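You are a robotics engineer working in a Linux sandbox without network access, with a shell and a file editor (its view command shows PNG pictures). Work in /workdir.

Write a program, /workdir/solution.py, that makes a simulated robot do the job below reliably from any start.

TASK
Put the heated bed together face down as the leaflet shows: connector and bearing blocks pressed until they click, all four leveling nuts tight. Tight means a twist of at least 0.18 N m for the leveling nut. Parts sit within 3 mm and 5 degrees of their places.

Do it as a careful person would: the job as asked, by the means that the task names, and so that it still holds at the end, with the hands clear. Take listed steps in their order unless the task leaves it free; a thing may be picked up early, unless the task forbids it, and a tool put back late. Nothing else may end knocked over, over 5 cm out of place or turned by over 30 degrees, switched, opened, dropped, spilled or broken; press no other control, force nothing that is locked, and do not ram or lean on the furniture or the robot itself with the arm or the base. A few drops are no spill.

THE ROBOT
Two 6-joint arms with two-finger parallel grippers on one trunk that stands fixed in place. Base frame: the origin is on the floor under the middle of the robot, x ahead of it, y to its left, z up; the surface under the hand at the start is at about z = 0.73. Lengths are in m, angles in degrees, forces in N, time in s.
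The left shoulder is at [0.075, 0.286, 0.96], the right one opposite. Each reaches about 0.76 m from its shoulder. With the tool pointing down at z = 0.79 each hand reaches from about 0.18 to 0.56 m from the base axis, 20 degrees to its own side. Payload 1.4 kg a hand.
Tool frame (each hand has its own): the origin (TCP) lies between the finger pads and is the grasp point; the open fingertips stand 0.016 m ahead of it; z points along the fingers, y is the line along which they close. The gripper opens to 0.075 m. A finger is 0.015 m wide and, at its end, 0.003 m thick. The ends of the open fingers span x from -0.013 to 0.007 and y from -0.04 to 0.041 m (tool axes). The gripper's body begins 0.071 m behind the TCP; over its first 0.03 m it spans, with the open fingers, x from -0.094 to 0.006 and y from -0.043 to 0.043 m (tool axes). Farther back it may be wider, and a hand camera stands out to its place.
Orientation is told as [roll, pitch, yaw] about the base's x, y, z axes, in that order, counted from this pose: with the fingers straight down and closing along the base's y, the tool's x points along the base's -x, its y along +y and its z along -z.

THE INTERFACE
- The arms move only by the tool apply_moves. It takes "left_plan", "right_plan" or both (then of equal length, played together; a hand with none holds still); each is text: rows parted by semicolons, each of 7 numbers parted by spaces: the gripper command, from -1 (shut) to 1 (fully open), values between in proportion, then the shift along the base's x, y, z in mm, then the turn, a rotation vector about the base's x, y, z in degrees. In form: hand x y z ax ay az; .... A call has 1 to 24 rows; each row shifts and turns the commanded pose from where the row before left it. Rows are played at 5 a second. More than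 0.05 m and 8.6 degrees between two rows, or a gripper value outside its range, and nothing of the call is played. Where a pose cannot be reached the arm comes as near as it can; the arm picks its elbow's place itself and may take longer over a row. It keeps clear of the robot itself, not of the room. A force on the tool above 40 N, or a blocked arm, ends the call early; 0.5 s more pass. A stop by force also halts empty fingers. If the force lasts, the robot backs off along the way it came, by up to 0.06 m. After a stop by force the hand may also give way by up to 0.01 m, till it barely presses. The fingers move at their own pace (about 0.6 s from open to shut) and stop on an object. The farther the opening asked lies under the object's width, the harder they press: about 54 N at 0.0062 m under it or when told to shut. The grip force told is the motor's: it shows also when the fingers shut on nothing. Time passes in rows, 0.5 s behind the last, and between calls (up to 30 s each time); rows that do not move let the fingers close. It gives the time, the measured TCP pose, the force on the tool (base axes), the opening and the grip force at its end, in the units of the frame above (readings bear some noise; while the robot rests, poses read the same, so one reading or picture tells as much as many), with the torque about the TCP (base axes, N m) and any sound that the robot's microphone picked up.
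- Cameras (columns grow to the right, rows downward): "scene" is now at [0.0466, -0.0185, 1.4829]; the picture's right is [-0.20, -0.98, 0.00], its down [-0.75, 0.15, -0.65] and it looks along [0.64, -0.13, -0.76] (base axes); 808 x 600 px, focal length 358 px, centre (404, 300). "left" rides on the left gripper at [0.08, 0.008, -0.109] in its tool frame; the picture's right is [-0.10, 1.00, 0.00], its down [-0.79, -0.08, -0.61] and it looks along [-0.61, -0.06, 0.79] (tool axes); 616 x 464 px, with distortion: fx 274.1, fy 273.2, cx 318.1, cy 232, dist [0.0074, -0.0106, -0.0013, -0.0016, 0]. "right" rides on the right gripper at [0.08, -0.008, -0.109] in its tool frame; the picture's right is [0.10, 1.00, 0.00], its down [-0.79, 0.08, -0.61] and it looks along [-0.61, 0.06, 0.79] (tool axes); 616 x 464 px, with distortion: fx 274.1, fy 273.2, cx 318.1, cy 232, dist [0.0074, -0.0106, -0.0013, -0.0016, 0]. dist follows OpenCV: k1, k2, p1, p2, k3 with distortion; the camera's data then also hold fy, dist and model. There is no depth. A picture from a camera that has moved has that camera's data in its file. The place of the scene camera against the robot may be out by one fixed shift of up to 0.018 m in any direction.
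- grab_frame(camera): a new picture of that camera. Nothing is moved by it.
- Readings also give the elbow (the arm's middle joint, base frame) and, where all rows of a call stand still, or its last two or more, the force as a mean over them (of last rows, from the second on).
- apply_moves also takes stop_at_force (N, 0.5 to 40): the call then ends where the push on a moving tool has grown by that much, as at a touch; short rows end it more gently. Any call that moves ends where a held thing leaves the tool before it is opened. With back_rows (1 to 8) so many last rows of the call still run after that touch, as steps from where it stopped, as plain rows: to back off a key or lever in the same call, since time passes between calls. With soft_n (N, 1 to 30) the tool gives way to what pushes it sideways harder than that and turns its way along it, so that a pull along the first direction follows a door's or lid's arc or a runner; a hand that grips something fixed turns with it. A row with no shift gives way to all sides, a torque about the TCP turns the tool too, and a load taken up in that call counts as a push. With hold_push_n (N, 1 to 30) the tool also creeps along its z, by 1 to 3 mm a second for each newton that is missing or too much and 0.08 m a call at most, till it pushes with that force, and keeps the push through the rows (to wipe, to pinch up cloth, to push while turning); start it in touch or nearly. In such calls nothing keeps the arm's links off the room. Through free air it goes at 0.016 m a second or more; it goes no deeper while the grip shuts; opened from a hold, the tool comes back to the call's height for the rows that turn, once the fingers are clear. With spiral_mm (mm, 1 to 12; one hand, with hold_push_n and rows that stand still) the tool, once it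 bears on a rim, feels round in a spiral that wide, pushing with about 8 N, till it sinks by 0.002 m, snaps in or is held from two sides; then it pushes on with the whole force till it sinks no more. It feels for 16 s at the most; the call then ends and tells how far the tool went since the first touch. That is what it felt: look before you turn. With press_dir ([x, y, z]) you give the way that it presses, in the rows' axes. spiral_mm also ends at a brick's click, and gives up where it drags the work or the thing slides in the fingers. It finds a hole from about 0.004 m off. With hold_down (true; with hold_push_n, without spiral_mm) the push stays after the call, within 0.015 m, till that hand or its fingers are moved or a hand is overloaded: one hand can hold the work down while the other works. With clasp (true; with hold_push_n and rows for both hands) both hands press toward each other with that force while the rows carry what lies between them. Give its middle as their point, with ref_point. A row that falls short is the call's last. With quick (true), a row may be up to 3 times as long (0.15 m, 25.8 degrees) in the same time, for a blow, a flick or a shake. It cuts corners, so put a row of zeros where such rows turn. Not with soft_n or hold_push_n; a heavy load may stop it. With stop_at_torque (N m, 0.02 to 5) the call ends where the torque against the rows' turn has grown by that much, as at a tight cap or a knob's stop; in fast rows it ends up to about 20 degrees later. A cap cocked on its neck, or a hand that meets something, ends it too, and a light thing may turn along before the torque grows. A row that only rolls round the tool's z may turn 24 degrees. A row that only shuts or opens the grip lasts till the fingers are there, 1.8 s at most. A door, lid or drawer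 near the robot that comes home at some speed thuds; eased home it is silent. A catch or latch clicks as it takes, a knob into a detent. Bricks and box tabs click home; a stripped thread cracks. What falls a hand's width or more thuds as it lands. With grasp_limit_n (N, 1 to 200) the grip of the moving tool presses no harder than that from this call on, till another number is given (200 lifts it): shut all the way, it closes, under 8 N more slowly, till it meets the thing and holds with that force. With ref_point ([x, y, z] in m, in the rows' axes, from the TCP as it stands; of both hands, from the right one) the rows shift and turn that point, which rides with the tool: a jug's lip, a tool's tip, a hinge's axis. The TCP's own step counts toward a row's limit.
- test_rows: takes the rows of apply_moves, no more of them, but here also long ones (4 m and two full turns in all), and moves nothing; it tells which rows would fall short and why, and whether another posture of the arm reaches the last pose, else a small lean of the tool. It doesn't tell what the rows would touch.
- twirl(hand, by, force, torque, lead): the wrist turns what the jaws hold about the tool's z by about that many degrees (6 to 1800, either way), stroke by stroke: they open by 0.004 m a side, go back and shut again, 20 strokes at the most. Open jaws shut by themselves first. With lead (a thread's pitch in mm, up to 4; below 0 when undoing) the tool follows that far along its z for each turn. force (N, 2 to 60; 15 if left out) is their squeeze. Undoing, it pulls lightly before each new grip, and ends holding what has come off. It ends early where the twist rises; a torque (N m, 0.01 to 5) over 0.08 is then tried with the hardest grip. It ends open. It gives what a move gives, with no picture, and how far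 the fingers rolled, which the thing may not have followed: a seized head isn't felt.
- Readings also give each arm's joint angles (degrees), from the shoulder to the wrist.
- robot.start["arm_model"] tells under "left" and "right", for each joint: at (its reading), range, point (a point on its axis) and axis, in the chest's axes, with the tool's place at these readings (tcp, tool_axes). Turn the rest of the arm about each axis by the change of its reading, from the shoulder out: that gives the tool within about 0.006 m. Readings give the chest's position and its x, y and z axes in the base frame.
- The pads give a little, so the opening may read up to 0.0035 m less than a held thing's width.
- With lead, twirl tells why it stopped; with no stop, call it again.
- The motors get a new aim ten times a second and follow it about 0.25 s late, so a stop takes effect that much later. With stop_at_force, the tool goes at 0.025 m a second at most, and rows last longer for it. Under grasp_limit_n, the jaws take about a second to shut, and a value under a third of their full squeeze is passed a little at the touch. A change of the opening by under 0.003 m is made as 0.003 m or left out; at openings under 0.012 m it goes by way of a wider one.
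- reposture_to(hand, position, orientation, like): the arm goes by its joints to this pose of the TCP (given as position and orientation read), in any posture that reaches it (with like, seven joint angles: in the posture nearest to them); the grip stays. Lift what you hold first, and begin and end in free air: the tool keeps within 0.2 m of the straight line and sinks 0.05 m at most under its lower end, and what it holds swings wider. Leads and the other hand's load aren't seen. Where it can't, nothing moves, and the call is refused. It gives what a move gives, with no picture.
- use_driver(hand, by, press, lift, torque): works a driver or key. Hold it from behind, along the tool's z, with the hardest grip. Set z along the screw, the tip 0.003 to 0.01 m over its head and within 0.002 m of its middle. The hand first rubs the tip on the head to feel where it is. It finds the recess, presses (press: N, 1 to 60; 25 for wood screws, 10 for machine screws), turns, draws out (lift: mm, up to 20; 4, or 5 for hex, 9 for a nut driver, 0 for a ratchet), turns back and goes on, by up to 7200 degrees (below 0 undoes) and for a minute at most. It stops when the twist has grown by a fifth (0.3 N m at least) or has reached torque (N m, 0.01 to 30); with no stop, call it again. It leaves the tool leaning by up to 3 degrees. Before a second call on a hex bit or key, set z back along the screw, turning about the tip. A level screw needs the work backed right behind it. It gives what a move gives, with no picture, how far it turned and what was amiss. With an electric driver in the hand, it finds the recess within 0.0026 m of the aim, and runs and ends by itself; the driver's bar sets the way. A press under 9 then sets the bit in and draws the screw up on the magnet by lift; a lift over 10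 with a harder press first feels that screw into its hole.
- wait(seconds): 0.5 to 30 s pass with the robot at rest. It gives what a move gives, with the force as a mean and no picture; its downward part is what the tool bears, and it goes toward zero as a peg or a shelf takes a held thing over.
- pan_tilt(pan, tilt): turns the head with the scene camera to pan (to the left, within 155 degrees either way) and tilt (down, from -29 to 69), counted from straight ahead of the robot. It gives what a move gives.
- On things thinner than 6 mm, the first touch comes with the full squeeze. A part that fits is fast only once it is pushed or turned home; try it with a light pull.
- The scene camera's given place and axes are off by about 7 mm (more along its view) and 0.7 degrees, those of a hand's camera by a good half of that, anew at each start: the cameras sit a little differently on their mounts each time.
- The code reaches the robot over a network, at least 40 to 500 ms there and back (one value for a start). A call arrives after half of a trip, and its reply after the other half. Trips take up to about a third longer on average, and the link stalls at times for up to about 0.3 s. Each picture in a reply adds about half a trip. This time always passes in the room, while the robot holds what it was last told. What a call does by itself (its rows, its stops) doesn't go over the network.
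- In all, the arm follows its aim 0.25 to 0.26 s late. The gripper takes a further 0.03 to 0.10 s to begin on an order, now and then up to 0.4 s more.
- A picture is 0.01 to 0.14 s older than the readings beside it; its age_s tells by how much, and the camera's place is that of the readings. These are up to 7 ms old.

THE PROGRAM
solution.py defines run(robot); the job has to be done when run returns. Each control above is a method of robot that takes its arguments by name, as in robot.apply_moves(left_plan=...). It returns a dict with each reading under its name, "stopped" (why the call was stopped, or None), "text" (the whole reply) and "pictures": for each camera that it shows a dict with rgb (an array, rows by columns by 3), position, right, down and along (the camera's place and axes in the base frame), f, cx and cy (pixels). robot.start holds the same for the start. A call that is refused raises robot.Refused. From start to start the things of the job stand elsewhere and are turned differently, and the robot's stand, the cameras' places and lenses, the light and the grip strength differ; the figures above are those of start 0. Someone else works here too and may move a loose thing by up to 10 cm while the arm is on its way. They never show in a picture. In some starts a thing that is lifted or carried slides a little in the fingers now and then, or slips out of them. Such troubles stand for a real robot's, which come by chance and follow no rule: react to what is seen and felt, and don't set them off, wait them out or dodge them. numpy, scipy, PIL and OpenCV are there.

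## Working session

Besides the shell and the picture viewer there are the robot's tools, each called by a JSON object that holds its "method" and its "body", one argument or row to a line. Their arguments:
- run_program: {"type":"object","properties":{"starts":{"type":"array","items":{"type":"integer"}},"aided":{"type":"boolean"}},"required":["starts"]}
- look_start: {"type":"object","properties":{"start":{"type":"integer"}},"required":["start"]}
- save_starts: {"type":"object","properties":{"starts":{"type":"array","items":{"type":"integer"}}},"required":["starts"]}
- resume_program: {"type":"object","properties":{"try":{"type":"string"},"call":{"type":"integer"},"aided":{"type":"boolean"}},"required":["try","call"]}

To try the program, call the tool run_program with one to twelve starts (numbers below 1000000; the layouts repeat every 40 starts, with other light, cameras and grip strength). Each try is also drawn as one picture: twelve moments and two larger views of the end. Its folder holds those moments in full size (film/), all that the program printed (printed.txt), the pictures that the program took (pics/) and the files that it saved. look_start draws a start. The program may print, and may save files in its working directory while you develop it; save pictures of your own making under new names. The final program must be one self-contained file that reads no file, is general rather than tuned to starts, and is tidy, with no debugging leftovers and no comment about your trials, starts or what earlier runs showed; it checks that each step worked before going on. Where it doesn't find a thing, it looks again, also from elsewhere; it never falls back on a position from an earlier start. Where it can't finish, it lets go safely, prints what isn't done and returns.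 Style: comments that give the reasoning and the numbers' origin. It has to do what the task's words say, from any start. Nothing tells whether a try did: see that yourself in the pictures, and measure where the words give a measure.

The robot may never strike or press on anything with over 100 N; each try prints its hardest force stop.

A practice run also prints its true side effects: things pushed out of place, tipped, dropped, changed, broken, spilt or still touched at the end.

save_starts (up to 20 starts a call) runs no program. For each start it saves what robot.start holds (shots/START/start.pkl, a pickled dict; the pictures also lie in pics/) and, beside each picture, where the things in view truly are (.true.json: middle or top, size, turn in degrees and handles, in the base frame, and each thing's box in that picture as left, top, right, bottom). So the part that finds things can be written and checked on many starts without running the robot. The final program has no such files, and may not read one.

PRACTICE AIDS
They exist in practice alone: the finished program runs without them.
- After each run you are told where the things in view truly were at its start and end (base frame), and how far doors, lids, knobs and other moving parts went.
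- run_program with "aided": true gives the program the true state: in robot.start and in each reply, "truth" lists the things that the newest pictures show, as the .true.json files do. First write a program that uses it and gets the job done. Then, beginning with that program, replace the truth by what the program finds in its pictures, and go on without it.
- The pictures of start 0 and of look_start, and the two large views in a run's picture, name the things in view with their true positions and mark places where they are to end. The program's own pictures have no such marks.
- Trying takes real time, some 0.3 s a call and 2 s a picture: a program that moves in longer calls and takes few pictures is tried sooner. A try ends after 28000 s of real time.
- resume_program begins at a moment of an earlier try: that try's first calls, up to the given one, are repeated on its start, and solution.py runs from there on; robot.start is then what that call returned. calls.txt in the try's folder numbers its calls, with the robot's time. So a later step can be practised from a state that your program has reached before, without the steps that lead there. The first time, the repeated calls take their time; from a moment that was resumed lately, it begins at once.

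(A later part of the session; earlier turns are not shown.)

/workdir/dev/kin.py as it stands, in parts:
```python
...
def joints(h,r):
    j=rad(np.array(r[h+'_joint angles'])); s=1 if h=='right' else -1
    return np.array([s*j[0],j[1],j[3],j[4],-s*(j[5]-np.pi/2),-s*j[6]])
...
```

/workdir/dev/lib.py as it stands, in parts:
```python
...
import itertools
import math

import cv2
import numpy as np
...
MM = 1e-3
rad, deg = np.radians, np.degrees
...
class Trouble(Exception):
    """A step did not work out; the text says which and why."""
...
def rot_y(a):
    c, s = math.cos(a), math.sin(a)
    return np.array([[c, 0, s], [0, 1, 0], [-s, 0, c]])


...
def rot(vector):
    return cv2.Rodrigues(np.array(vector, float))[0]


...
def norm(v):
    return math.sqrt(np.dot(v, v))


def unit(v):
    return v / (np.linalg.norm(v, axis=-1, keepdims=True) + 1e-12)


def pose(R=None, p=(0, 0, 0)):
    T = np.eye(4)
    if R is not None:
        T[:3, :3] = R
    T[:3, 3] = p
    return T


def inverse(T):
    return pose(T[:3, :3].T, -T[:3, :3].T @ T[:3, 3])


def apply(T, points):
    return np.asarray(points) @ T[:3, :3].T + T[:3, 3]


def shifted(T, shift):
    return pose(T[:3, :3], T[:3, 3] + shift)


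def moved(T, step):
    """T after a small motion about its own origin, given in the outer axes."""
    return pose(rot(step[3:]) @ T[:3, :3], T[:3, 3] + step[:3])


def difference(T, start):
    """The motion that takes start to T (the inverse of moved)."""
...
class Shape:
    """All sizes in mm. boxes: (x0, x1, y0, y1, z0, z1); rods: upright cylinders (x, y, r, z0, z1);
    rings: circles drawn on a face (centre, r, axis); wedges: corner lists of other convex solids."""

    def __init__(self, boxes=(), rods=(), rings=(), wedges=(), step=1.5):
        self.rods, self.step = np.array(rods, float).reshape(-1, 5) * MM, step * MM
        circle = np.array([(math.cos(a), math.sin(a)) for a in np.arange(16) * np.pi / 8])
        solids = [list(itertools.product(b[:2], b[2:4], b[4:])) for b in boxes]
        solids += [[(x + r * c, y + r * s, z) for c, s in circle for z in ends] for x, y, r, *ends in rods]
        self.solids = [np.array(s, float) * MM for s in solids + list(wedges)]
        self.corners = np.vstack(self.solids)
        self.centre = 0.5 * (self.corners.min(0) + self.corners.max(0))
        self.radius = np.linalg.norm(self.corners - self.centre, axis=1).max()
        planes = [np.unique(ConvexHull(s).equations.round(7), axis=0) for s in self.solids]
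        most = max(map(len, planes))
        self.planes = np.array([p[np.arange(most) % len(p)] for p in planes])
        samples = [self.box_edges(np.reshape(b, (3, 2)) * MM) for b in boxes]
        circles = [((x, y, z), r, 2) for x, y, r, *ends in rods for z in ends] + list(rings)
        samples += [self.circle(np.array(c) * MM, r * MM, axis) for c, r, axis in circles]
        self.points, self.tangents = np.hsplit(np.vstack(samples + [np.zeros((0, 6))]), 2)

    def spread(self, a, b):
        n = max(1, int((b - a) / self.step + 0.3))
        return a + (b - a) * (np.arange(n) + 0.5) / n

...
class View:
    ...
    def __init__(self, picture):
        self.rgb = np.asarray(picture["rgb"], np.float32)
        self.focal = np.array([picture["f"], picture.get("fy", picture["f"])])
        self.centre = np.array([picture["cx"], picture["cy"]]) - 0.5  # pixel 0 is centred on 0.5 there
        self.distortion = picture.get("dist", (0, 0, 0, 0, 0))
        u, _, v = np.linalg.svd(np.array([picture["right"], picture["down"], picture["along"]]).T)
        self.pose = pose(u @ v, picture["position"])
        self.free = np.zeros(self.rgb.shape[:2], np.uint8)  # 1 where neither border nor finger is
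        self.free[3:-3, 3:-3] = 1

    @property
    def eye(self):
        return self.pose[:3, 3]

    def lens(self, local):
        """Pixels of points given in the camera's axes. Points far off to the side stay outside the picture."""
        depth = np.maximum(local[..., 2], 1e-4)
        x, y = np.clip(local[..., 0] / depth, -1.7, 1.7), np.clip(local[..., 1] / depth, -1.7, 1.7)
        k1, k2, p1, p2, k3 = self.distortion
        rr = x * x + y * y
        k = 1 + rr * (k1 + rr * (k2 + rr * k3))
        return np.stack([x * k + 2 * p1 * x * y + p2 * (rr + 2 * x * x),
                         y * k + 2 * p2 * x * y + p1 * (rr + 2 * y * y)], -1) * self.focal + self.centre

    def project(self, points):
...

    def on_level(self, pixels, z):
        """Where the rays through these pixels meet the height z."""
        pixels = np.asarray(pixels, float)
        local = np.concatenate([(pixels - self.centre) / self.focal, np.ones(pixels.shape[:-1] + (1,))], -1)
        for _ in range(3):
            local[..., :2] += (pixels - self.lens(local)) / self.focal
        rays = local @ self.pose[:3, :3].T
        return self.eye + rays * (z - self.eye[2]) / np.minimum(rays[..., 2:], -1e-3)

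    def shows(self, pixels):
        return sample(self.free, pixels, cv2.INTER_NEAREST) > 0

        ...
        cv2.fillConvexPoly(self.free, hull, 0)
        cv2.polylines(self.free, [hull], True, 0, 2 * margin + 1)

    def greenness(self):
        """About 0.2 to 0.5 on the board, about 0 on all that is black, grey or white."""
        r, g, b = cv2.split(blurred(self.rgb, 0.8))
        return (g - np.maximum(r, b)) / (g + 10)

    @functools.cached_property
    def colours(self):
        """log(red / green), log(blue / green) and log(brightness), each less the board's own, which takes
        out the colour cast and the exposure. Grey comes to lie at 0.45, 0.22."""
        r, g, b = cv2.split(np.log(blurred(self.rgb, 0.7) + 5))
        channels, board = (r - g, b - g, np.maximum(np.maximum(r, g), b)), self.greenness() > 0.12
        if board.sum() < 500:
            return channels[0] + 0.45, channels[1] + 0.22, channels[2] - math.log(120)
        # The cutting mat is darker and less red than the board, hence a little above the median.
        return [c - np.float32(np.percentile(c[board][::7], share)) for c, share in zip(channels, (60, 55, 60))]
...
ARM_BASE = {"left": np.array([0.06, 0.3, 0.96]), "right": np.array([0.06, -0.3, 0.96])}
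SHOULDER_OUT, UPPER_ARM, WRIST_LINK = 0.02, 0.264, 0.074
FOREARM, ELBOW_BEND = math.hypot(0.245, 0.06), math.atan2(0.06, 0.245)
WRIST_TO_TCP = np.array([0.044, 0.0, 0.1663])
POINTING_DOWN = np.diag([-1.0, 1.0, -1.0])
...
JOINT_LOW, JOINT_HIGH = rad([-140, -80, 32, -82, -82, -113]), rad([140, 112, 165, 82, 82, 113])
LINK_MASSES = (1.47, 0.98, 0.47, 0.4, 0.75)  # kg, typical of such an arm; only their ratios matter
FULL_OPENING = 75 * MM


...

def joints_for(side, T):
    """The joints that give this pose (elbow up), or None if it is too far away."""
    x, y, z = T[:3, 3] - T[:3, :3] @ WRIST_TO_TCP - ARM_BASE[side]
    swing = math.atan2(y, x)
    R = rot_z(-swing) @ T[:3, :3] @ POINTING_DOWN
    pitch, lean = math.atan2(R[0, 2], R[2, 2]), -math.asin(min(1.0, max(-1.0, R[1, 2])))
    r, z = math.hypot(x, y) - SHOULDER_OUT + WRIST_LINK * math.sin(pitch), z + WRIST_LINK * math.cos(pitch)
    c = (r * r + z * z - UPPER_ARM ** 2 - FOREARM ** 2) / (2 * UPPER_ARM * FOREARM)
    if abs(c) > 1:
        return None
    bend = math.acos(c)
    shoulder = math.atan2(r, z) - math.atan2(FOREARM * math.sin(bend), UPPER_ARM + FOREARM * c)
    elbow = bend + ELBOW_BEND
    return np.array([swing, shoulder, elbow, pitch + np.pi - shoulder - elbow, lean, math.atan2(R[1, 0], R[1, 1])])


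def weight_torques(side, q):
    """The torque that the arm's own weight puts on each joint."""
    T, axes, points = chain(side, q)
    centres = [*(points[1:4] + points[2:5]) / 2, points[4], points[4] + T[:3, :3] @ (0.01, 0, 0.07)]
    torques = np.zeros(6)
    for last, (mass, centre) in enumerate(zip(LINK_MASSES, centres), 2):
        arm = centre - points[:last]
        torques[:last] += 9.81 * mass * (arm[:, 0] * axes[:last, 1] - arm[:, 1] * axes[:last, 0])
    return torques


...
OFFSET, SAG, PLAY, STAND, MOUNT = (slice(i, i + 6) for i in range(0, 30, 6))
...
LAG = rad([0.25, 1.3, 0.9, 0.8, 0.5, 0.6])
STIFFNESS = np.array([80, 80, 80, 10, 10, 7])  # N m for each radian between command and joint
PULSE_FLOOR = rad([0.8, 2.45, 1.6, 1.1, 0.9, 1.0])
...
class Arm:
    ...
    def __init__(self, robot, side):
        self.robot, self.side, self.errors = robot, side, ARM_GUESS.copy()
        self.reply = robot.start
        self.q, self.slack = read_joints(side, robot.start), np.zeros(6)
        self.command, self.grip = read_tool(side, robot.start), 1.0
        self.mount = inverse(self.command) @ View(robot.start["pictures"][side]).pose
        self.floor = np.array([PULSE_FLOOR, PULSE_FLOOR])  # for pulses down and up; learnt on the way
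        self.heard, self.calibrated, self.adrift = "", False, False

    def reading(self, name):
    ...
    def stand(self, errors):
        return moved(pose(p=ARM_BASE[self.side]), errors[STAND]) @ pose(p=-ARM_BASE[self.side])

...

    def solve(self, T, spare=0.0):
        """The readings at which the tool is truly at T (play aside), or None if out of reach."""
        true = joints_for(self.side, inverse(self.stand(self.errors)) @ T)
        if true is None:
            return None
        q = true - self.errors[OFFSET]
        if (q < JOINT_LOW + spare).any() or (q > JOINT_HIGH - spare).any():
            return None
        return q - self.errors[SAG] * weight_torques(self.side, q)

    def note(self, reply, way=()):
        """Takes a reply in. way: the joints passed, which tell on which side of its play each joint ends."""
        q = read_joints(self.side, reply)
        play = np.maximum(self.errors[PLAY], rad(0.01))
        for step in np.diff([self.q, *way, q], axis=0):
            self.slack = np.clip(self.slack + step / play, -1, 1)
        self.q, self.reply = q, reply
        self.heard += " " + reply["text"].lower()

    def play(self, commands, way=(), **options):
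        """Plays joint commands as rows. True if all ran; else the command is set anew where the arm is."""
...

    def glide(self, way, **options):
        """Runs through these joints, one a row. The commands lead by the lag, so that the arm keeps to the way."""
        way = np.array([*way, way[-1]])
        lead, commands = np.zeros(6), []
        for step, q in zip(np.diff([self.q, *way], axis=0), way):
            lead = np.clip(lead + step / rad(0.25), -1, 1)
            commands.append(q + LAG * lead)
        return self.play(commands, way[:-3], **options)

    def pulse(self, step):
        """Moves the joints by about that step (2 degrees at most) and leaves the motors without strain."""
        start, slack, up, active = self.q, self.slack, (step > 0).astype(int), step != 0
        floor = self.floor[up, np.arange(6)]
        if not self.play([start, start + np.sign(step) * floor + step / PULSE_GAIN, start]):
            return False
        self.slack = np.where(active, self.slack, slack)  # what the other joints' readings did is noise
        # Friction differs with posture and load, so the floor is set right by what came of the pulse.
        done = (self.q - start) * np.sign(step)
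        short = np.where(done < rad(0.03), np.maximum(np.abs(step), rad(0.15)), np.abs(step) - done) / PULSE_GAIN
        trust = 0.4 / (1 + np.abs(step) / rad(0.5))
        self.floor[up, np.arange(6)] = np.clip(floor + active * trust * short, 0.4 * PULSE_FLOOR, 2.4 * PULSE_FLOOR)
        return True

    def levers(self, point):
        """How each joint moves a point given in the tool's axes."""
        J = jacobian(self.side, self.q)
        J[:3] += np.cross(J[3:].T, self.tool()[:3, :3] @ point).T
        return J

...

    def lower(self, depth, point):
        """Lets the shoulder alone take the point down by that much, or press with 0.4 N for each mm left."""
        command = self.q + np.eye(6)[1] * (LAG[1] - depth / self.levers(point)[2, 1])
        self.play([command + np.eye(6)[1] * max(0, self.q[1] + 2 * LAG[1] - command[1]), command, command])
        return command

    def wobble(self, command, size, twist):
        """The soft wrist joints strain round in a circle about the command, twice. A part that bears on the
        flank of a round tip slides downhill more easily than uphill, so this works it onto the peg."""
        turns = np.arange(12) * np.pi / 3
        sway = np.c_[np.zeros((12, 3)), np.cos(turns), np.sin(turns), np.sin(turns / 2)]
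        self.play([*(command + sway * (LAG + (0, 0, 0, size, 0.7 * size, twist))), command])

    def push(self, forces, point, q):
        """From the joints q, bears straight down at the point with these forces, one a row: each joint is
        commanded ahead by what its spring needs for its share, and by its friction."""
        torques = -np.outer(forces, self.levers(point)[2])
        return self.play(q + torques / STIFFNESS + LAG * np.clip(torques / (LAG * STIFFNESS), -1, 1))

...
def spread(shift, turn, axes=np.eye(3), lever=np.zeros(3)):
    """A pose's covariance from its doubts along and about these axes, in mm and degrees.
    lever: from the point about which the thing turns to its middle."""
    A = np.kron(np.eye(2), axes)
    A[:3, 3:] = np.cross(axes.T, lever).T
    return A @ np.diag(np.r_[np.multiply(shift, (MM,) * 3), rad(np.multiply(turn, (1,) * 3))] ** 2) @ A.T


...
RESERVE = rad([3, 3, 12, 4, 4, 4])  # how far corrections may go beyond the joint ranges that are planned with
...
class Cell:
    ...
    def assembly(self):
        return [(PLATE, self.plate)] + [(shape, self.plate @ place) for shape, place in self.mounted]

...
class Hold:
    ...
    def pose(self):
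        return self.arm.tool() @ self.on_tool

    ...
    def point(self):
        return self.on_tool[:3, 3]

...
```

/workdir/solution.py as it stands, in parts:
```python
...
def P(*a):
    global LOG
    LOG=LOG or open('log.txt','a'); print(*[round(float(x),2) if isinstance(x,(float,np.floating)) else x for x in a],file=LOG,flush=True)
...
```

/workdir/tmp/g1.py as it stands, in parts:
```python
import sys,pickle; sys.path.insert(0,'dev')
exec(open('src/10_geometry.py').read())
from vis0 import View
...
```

View /workdir/tmp/a.png

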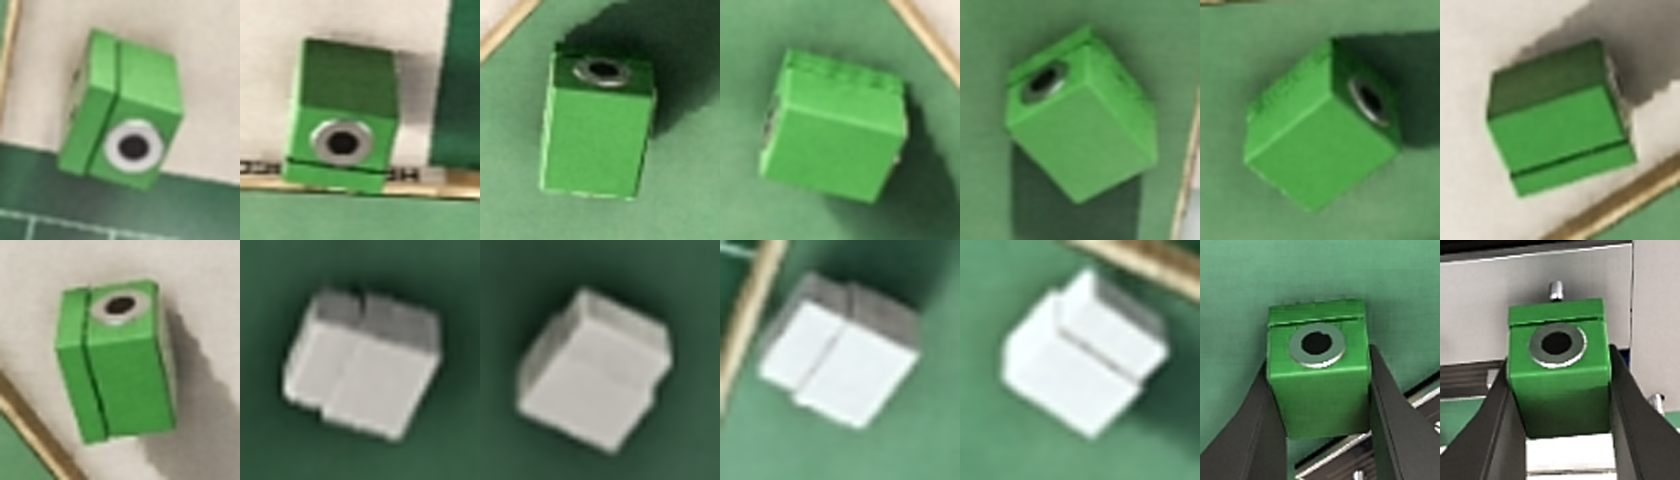

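```bash
cd /workdir; cp -r src src_v1; cat > build.py <<'E'
"""build.py final -> solution.py without lines marked #D;  build.py a b -> with them and dev/a.py, dev/b.py appended."""
import sys,glob,re
s=''.join(open(f).read() for f in sorted(glob.glob('/workdir/src/*.py')))
clean=''.join(l for l in s.splitlines(True) if not l.rstrip().endswith('#D'))
open('/workdir/dev/lib.py','w').write(clean)
if sys.argv[1:]==['final']: s=clean
else:
    for d in sys.argv[1:]: s+='\n\n'+open(f'/workdir/dev/{d}.py').read()
compile(s,'solution.py','exec'); compile(clean,'clean','exec'); open('/workdir/solution.py','w').write(s); print('built',len(s.splitlines()),'lines; long:',[i+1 for i,l in enumerate(clean.splitlines()) if len(l)>120])
E
python3 - <<'E'
import re
def sub(f,a,b,n=1):
    s=open(f).read(); assert s.count(a)>=1,(f,a); assert n==0 or s.count(a)==n,(f,a,s.count(a)); open(f,'w').write(s.replace(a,b))
f='src/10_geometry.py'
sub(f,'''def shifted(T, shift):
    return pose(T[:3, :3], T[:3, 3] + shift)
''','''def shifted(T, shift):
    T = np.array(T)
    T[..., :3, 3] += shift
    return T


def turned(T, R, centre):
    """T after the rotation R about that point."""
    return pose(R, centre - R @ centre) @ T
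''')
sub(f,'''    rings: circles drawn on a face (centre, r, axis); wedges: corner lists of other convex solids."""

    def __init__(self, boxes=(), rods=(), rings=(), wedges=(), step=1.5):''','''    rings and lines: drawn on a face, as (centre, r, axis) and (start, end). step: between edge points."""

    def __init__(self, boxes=(), rods=(), rings=(), lines=(), step=1.5):''')
sub(f,"for s in solids + list(wedges)]","for s in solids]")
sub(f,'''        self.points, self.tangents = np.hsplit(np.vstack(samples + [np.zeros((0, 6))]), 2)
''','''        for a, b in np.array(lines) * MM:
            samples += [np.r_[a + unit(b - a) * t, unit(b - a)] for t in self.spread(0, norm(b - a))]
        self.points, self.tangents = np.hsplit(np.vstack(samples), 2)
''')
f='src/17_camera.py'
sub(f,'''        self.rgb = np.asarray(picture["rgb"], np.float32)
''','''        self.picture = np.asarray(picture["rgb"], np.uint8)
''')
sub(f,"np.zeros(self.rgb.shape[:2], np.uint8)","np.zeros(self.picture.shape[:2], np.uint8)")
sub(f,'''    @property
    def eye(self):''','''    @property
    @functools.lru_cache(3)  # keeping these for every picture would take a great deal of memory
    def rgb(self):
        return self.picture.astype(np.float32)

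    @property
    def eye(self):''')
sub(f,'''    @functools.cached_property
    def colours''','''    @property
    @functools.lru_cache(3)
    def colours''')
s=open(f).read(); a=s.index('    def on_level'); b=s.index('    def shows'); open(f,'w').write(s[:a]+s[b:])
E
cat > src/15_parts.py <<'E'


# ---------------------------------------------------------------------------
# The things of the job, in mm, measured by fitting edges in close-up pictures.
# A part's origin is under its middle (the relief's: under its stud hole), as it
# stands in the assembly. The plate's origin is the middle of its upper face,
# with the socket towards +y. The board's +y points away from the robot.
# ---------------------------------------------------------------------------

# Heights are counted from the plate, which the cameras measure best; the table is "at about 0.73".
TABLE_Z, BOARD_Z, PLATE_Z = 0.730, 0.742, 0.748
STUDS = [(-55, 55), (55, 55), (55, -55), (-55, -55)]
SOCKET = (5, 60)
BOARD = Shape([(-350, 350, -150, 150, -12, 0)], step=20)
BOARD_HALF = BOARD.corners[:, :2].max(0)
PLATE = Shape([(-75, 75, -75, 75, -6, 0), (-5.75, 15.75, 53, 67, 0, 7.3)],
              [(x, y, 2.7, 0, 31) for x, y in STUDS] + [(-32, 55, 2.5, 0, 7)], step=4)
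# The leaflet leans back from a foot 60 mm behind the board.
LEAFLET = Shape([(-350, 350, 200, 400, -12, 80), (-350, 350, 240, 400, -12, 260)], step=100)
# The two rails on which the carriage waits, in its axes.
RAILS = Shape([(x - 5, x + 5, -32, 32, -9, -0.5) for x in (-29, 29)], step=20)


class Kind:
    """A kind of part. rests: the ways it can lie, as turns from upright. period: the turn about its upright
    after which it looks the same, 0 if it is round. spot: its radius as a spot of colour on the table.
    holds: where it can be pinched: the turn of the closing line from its y, its width there, and points in
    the middle between the pads, each with a cost for being a poorer one."""

    def __init__(self, name, count, shape, rests, period, spot, holds):
        self.name, self.count, self.shape, self.period, self.spot = name, count, shape, rad(period), spot * MM
        self.rests, self.holds = [rot(rad(r)) for r in rests], holds


def spacer_shape(height):
    return Shape(rods=[(0, 0, 8, 0, height)], rings=[((0, 0, z), 2.8, 2) for z in (0, height)])


UPRIGHT, OVER, ON_X, ON_Y = (0, 0, 0), (180, 0, 0), (0, 90, 0), (90, 0, 0)
RELIEF = Kind("strain relief", 1,
              Shape([(-9, 32, -8, 8, 0, 4.8), (13.6, 30.5, 8, 38, 0, 4), (13.6, 16, 8, 38, 0, 13),
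                     (28.1, 30.5, 8, 38, 0, 13)],
                    rings=[((x, 0, z), 2.8, 2) for x in (0, 23) for z in (0, 4.8)], step=2),
              [UPRIGHT, (0, 100, 0), (153, 0, 0), OVER, ON_Y, (-90, 0, 0)], 360, 18,
              [(90, 16.9, {(22, 17, 8): 0, (22, 23, 8): 0.3, (22, 30, 7): 1}),
               (0, 16, {(-2, 0, 5): 0.5, (2, 0, 5): 0.5})])
CONNECTOR = Kind("connector", 1,
                 Shape([(-9, 9, -6, 6, 7, 20), (-7.85, 7.85, -4.5, 4.5, 0, 7)],
                       rings=[((x, 0, 20), 1.8, 2) for x in (-4.2, 4.2)], step=1.3),
                 [UPRIGHT, OVER, ON_X, ON_Y], 180, 11,
                 [(0, 12, {(0, 0, 15): 0}), (90, 18, {(0, 0, 15): 0, (0, -2.5, 14): 0.4, (0, 2.5, 14): 0.4})])
SHORT_SPACER = Kind("short spacer", 1, spacer_shape(13), [UPRIGHT, ON_Y], 0, 9, [(0, 16, {(0, 0, 7.5): 0})])
TALL_SPACER = Kind("tall spacer", 3, spacer_shape(18), [UPRIGHT, ON_Y], 0, 10,
                   [(0, 16, {(0, 0, 9): 0, (0, 0, 12): 0.1})])
CARRIAGE = Kind("carriage", 1,
                Shape([(44, 66, -66, 66, 0, 4), (-66, -44, -66, 66, 0, 4), (-44, 44, -22, 22, 0, 4)],
                      [(x, y, 2, 4, 10) for x in (-22, 22) for y in (-10, 10)],
                      [((x, y, 4), 2.9, 2) for x, y in STUDS], step=4),
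                [UPRIGHT], 180, 0,
                [(0, 44, {(0, 0, 3): 0}), (90, 22, {(x, y, 3): 1.5 for x in (-55, 55) for y in (-42, 42)})])
SEAM = [(13, 16, 6), (-13, 16, 6), (-13, -16, 6), (13, -16, 6)]
BLOCK = Kind("bearing block", 2,
             Shape([(-13, 13, -16, 16, 0, 25)], rings=[((0, y, 16), r, 1) for y in (-16.4, 16.4) for r in (4, 7.5)],
                   lines=list(zip(SEAM, SEAM[1:] + SEAM[:1])), step=2),
             [UPRIGHT, OVER, ON_X, ON_Y], 180, 17, [(0, 32, {(0, 0, 14): 0}), (90, 26, {(0, 0, 14): 0})])
NUT = Kind("leveling nut", 4,
           Shape(rods=[(0, 0, 19, 3, 12.4), (0, 0, 7, 0, 3)], rings=[((0, 0, 12.6), r, 2) for r in (2.5, 4.9)], step=2),
           [UPRIGHT, OVER, ON_Y], 0, 19, [(0, 38, {(0, 0, 7.7): 0, (0, 0, 9.5): 0.4})])
KINDS = (RELIEF, CONNECTOR, SHORT_SPACER, TALL_SPACER, CARRIAGE, BLOCK, NUT)


class Part:
    def __init__(self, kind, T):
        self.kind, self.pose = kind, T

    @property
    def centre(self):
        return apply(self.pose, self.kind.shape.centre)


def lowest(kind, T):
    return apply(T, kind.shape.corners)[:, 2].min()


def highest(kind, T):
    return apply(T, kind.shape.corners)[:, 2].max()


def finger(opening, side):
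    """The corners of one finger, in mm: 3 mm thick at its tip, 26 mm at its root on the camera's side."""
    return np.array([(x, side * (opening / MM / 2 + y), z) for x, z, thick in
                     ((6.5, 16, 3), (-7, 16, 3), (6.5, -58, 26), (-94, -58, 9)) for y in (0, thick)])


@functools.lru_cache(None)
def gripper_points(opening_mm):
    """Points on the skin of the hand, close together near the fingertips; and for each, how far it has to keep
    from things beside it and below it. That grows by 4 in 100 from the tips, for a lean of 2 degrees, and
    beyond the fingers also makes up for the gaps between the points."""
    points = []
    for side in (1, -1):
        corners = finger(opening_mm * MM, side)
        for z in (16, 13, 10, 6, 2, -3, -9, -16, -24, -34, -46, -58):
            share = (16 - z) / 74
            near = corners[0:2] + share * (corners[4:6] - corners[0:2])
            far = corners[2:4] + share * (corners[6:8] - corners[2:4])
            points += [a + t * (b - a) for a, b in zip(near, far) for t in np.linspace(0, 1, 3 + int(6 * share))]
    on_fingers = len(points)
    points += itertools.product(np.linspace(-94, 6, 5), np.linspace(-45, 45, 4), (-62, -101))  # body
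    points += itertools.product((-76, -12), (-32, 32), (-140, -200))                           # wrist
    camera = rot_y(rad(-38))  # a 30 mm cube behind the lens, which sits 8 mm to one side or the other
    points += [camera @ p + (80, 0, -109) for p in itertools.product((-16, 16), (-25, 0, 25), (1, -32))]
    points = np.array(points, float)
    lean = 0.04 * np.maximum(np.hypot(points[:, 0], points[:, 2] - 16) - 7, 0)
    beyond = np.arange(len(points)) >= on_fingers
    return points * MM, (lean + 8 * beyond) * MM, (1.2 + lean + 2 * beyond) * MM
E
python3 - <<'E'
def sub(f,a,b,n=1):
    s=open(f).read(); assert s.count(a)>=1,(f,a); assert n==0 or s.count(a)==n,(f,a,s.count(a)); open(f,'w').write(s.replace(a,b))
def cut(f,a,b,new):
    s=open(f).read(); i=s.index(a); j=s.index(b,i) if b else len(s); open(f,'w').write(s[:i]+new+s[j:])
f='/workdir/src/20_arm.py'
cut(f,'def joints_for','def weight_torques','''def joints_for(side, T):
    """The joints that give a pose, or each of an array of poses, elbow up; not numbers where it is too far away."""
    x, y, z = (T[..., :3, 3] - T[..., :3, :3] @ WRIST_TO_TCP - ARM_BASE[side]).T
    swing, R = np.arctan2(y, x), (T[..., :3, :3] @ POINTING_DOWN).T
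    ahead, across = np.cos(swing) * R[:, 0] + np.sin(swing) * R[:, 1], np.cos(swing) * R[:, 1] - np.sin(swing) * R[:, 0]
    pitch, lean = np.arctan2(ahead[2], R[2, 2]), -np.arcsin(np.clip(across[2], -1, 1))
    r, z = np.hypot(x, y) - SHOULDER_OUT + WRIST_LINK * np.sin(pitch), z + WRIST_LINK * np.cos(pitch)
    c = (r * r + z * z - UPPER_ARM ** 2 - FOREARM ** 2) / (2 * UPPER_ARM * FOREARM)
    bend = np.arccos(np.where(np.abs(c) <= 1, c, np.nan))
    shoulder = np.arctan2(r, z) - np.arctan2(FOREARM * np.sin(bend), UPPER_ARM + FOREARM * c)
    elbow = bend + ELBOW_BEND
    return np.array([swing, shoulder, elbow, pitch + np.pi - shoulder - elbow, lean, np.arctan2(*across[:2])]).T


''')
sub(f,'''FULL_OPENING = 75 * MM
''','''RESERVE = rad([3, 3, 12, 4, 4, 4])  # how far corrections may go beyond the ranges that are planned with
FULL_OPENING = 75 * MM
''')
sub(f,"np.array([80, 80, 80, 10, 10, 7])","np.array([80, 80, 80, 10, 10, 10])")
sub(f,'''        self.floor = np.array([PULSE_FLOOR, PULSE_FLOOR])  # for pulses down and up; learnt on the way
        self.heard, self.calibrated, self.adrift = "", False, False
''','''        # Each for turning back and forth, as they differ; both are learnt on the way.
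        self.lag, self.floor = np.array([LAG, LAG]), np.array([PULSE_FLOOR, PULSE_FLOOR])
        self.sounds, self.calibrated, self.adrift = [], False, False
''')
cut(f,'    def solve(self','    def note(','''    def joints(self, T):
        """The readings at which the tool is truly at T, sag and play aside. T may be an array of poses."""
        return joints_for(self.side, inverse(self.stand(self.errors)) @ T) - self.errors[OFFSET]

    def solve(self, T, spare=0.0):
        """The readings at which the tool is truly at T, play aside; None if that is out of reach."""
        q = self.joints(T)
        if not ((q > JOINT_LOW + spare) & (q < JOINT_HIGH - spare)).all():
            return None
        return q - self.errors[SAG] * weight_torques(self.side, q)

    def reach(self, T):
        q = self.solve(T, -RESERVE)
        if q is None:
            raise Trouble(f"the {self.side} hand does not reach {T[:3, 3].round(2)}")
        return q

''')
sub(f,'''        self.heard += " " + reply["text"].lower()
''','''        self.sounds += re.findall("snap|click|pop|crack", " ".join(re.findall("heard:.*", reply["text"])))
''')
cut(f,'    def glide(self','    def pulse(','''    def trailing(self, lead):
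        """By how much the joints trail when they move forth (1) or back (-1)."""
        return lead * np.where(lead > 0, self.lag[1], self.lag[0])

    def glide(self, way, free=False, **options):
        """Runs through these joints, one a row. The commands lead by the lag, so that the arm keeps to the way.
        free: nothing is touched, so what the joints fall short by tells their lag."""
        way = np.array([*way, way[-1]])
        lead, run, commands = np.zeros(6), np.zeros(6), []
        for step, q in zip(np.diff([self.q, *way], axis=0), way):
            lead, run = np.clip(lead + step / rad(0.25), -1, 1), np.where(run * step < 0, 0, run) + step
            commands.append(q + self.trailing(lead))
        done = self.play(commands, way[:-3], **options)
        short = (way[-1] - self.q) * np.sign(run)
        if done and free and not self.adrift and np.abs(short).max() < rad(1.5):
            learnt = (run > 0).astype(int), np.arange(6)
            self.lag[learnt] = np.clip(self.lag[learnt] + 0.3 * short * (np.abs(run) > rad(1.5)), 0, 2.5 * LAG)
        P('glide', self.side, done, free, deg(short), deg(run), file='glides')  #D
        return done

''')
cut(f,'    def lower(self','    def wobble(','''    def lower(self, depth, point):
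        """Lets the shoulder alone take the point down by that much, or press with 0.4 N for each mm left.
        The first row goes further, to break the joint loose."""
        shoulder, lag = np.eye(6)[1], self.lag[1, 1]
        command = self.q + shoulder * (lag - depth / self.levers(point)[2, 1])
        self.play([command + shoulder * max(0, self.q[1] + lag + LAG[1] - command[1]), command, command])
        return command

''')
cut(f,'    def push(self',None,'''    def strain(self, force, point):
        """How far the command has to be ahead of the joints to bear straight down at the point with that force:
        by what each joint's spring needs for its share, and by its friction."""
        torques = -force * self.levers(point)[2]
        return torques / STIFFNESS + self.trailing(np.clip(torques / (LAG * STIFFNESS), -1, 1))

    def set_opening(self, opening, squeeze=None):
        """Works the fingers while the arm stands still; four rows, as they take 0.6 s and may begin late."""
        self.grip = float(np.clip(2 * opening / FULL_OPENING - 1, -1, 1))
        self.play([self.q] * 4, **({"grasp_limit_n": squeeze} if squeeze else {}))
''')
sub('/workdir/src/10_geometry.py','import math\n','import math\nimport re\n')
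E
```

```text
(no output)
```

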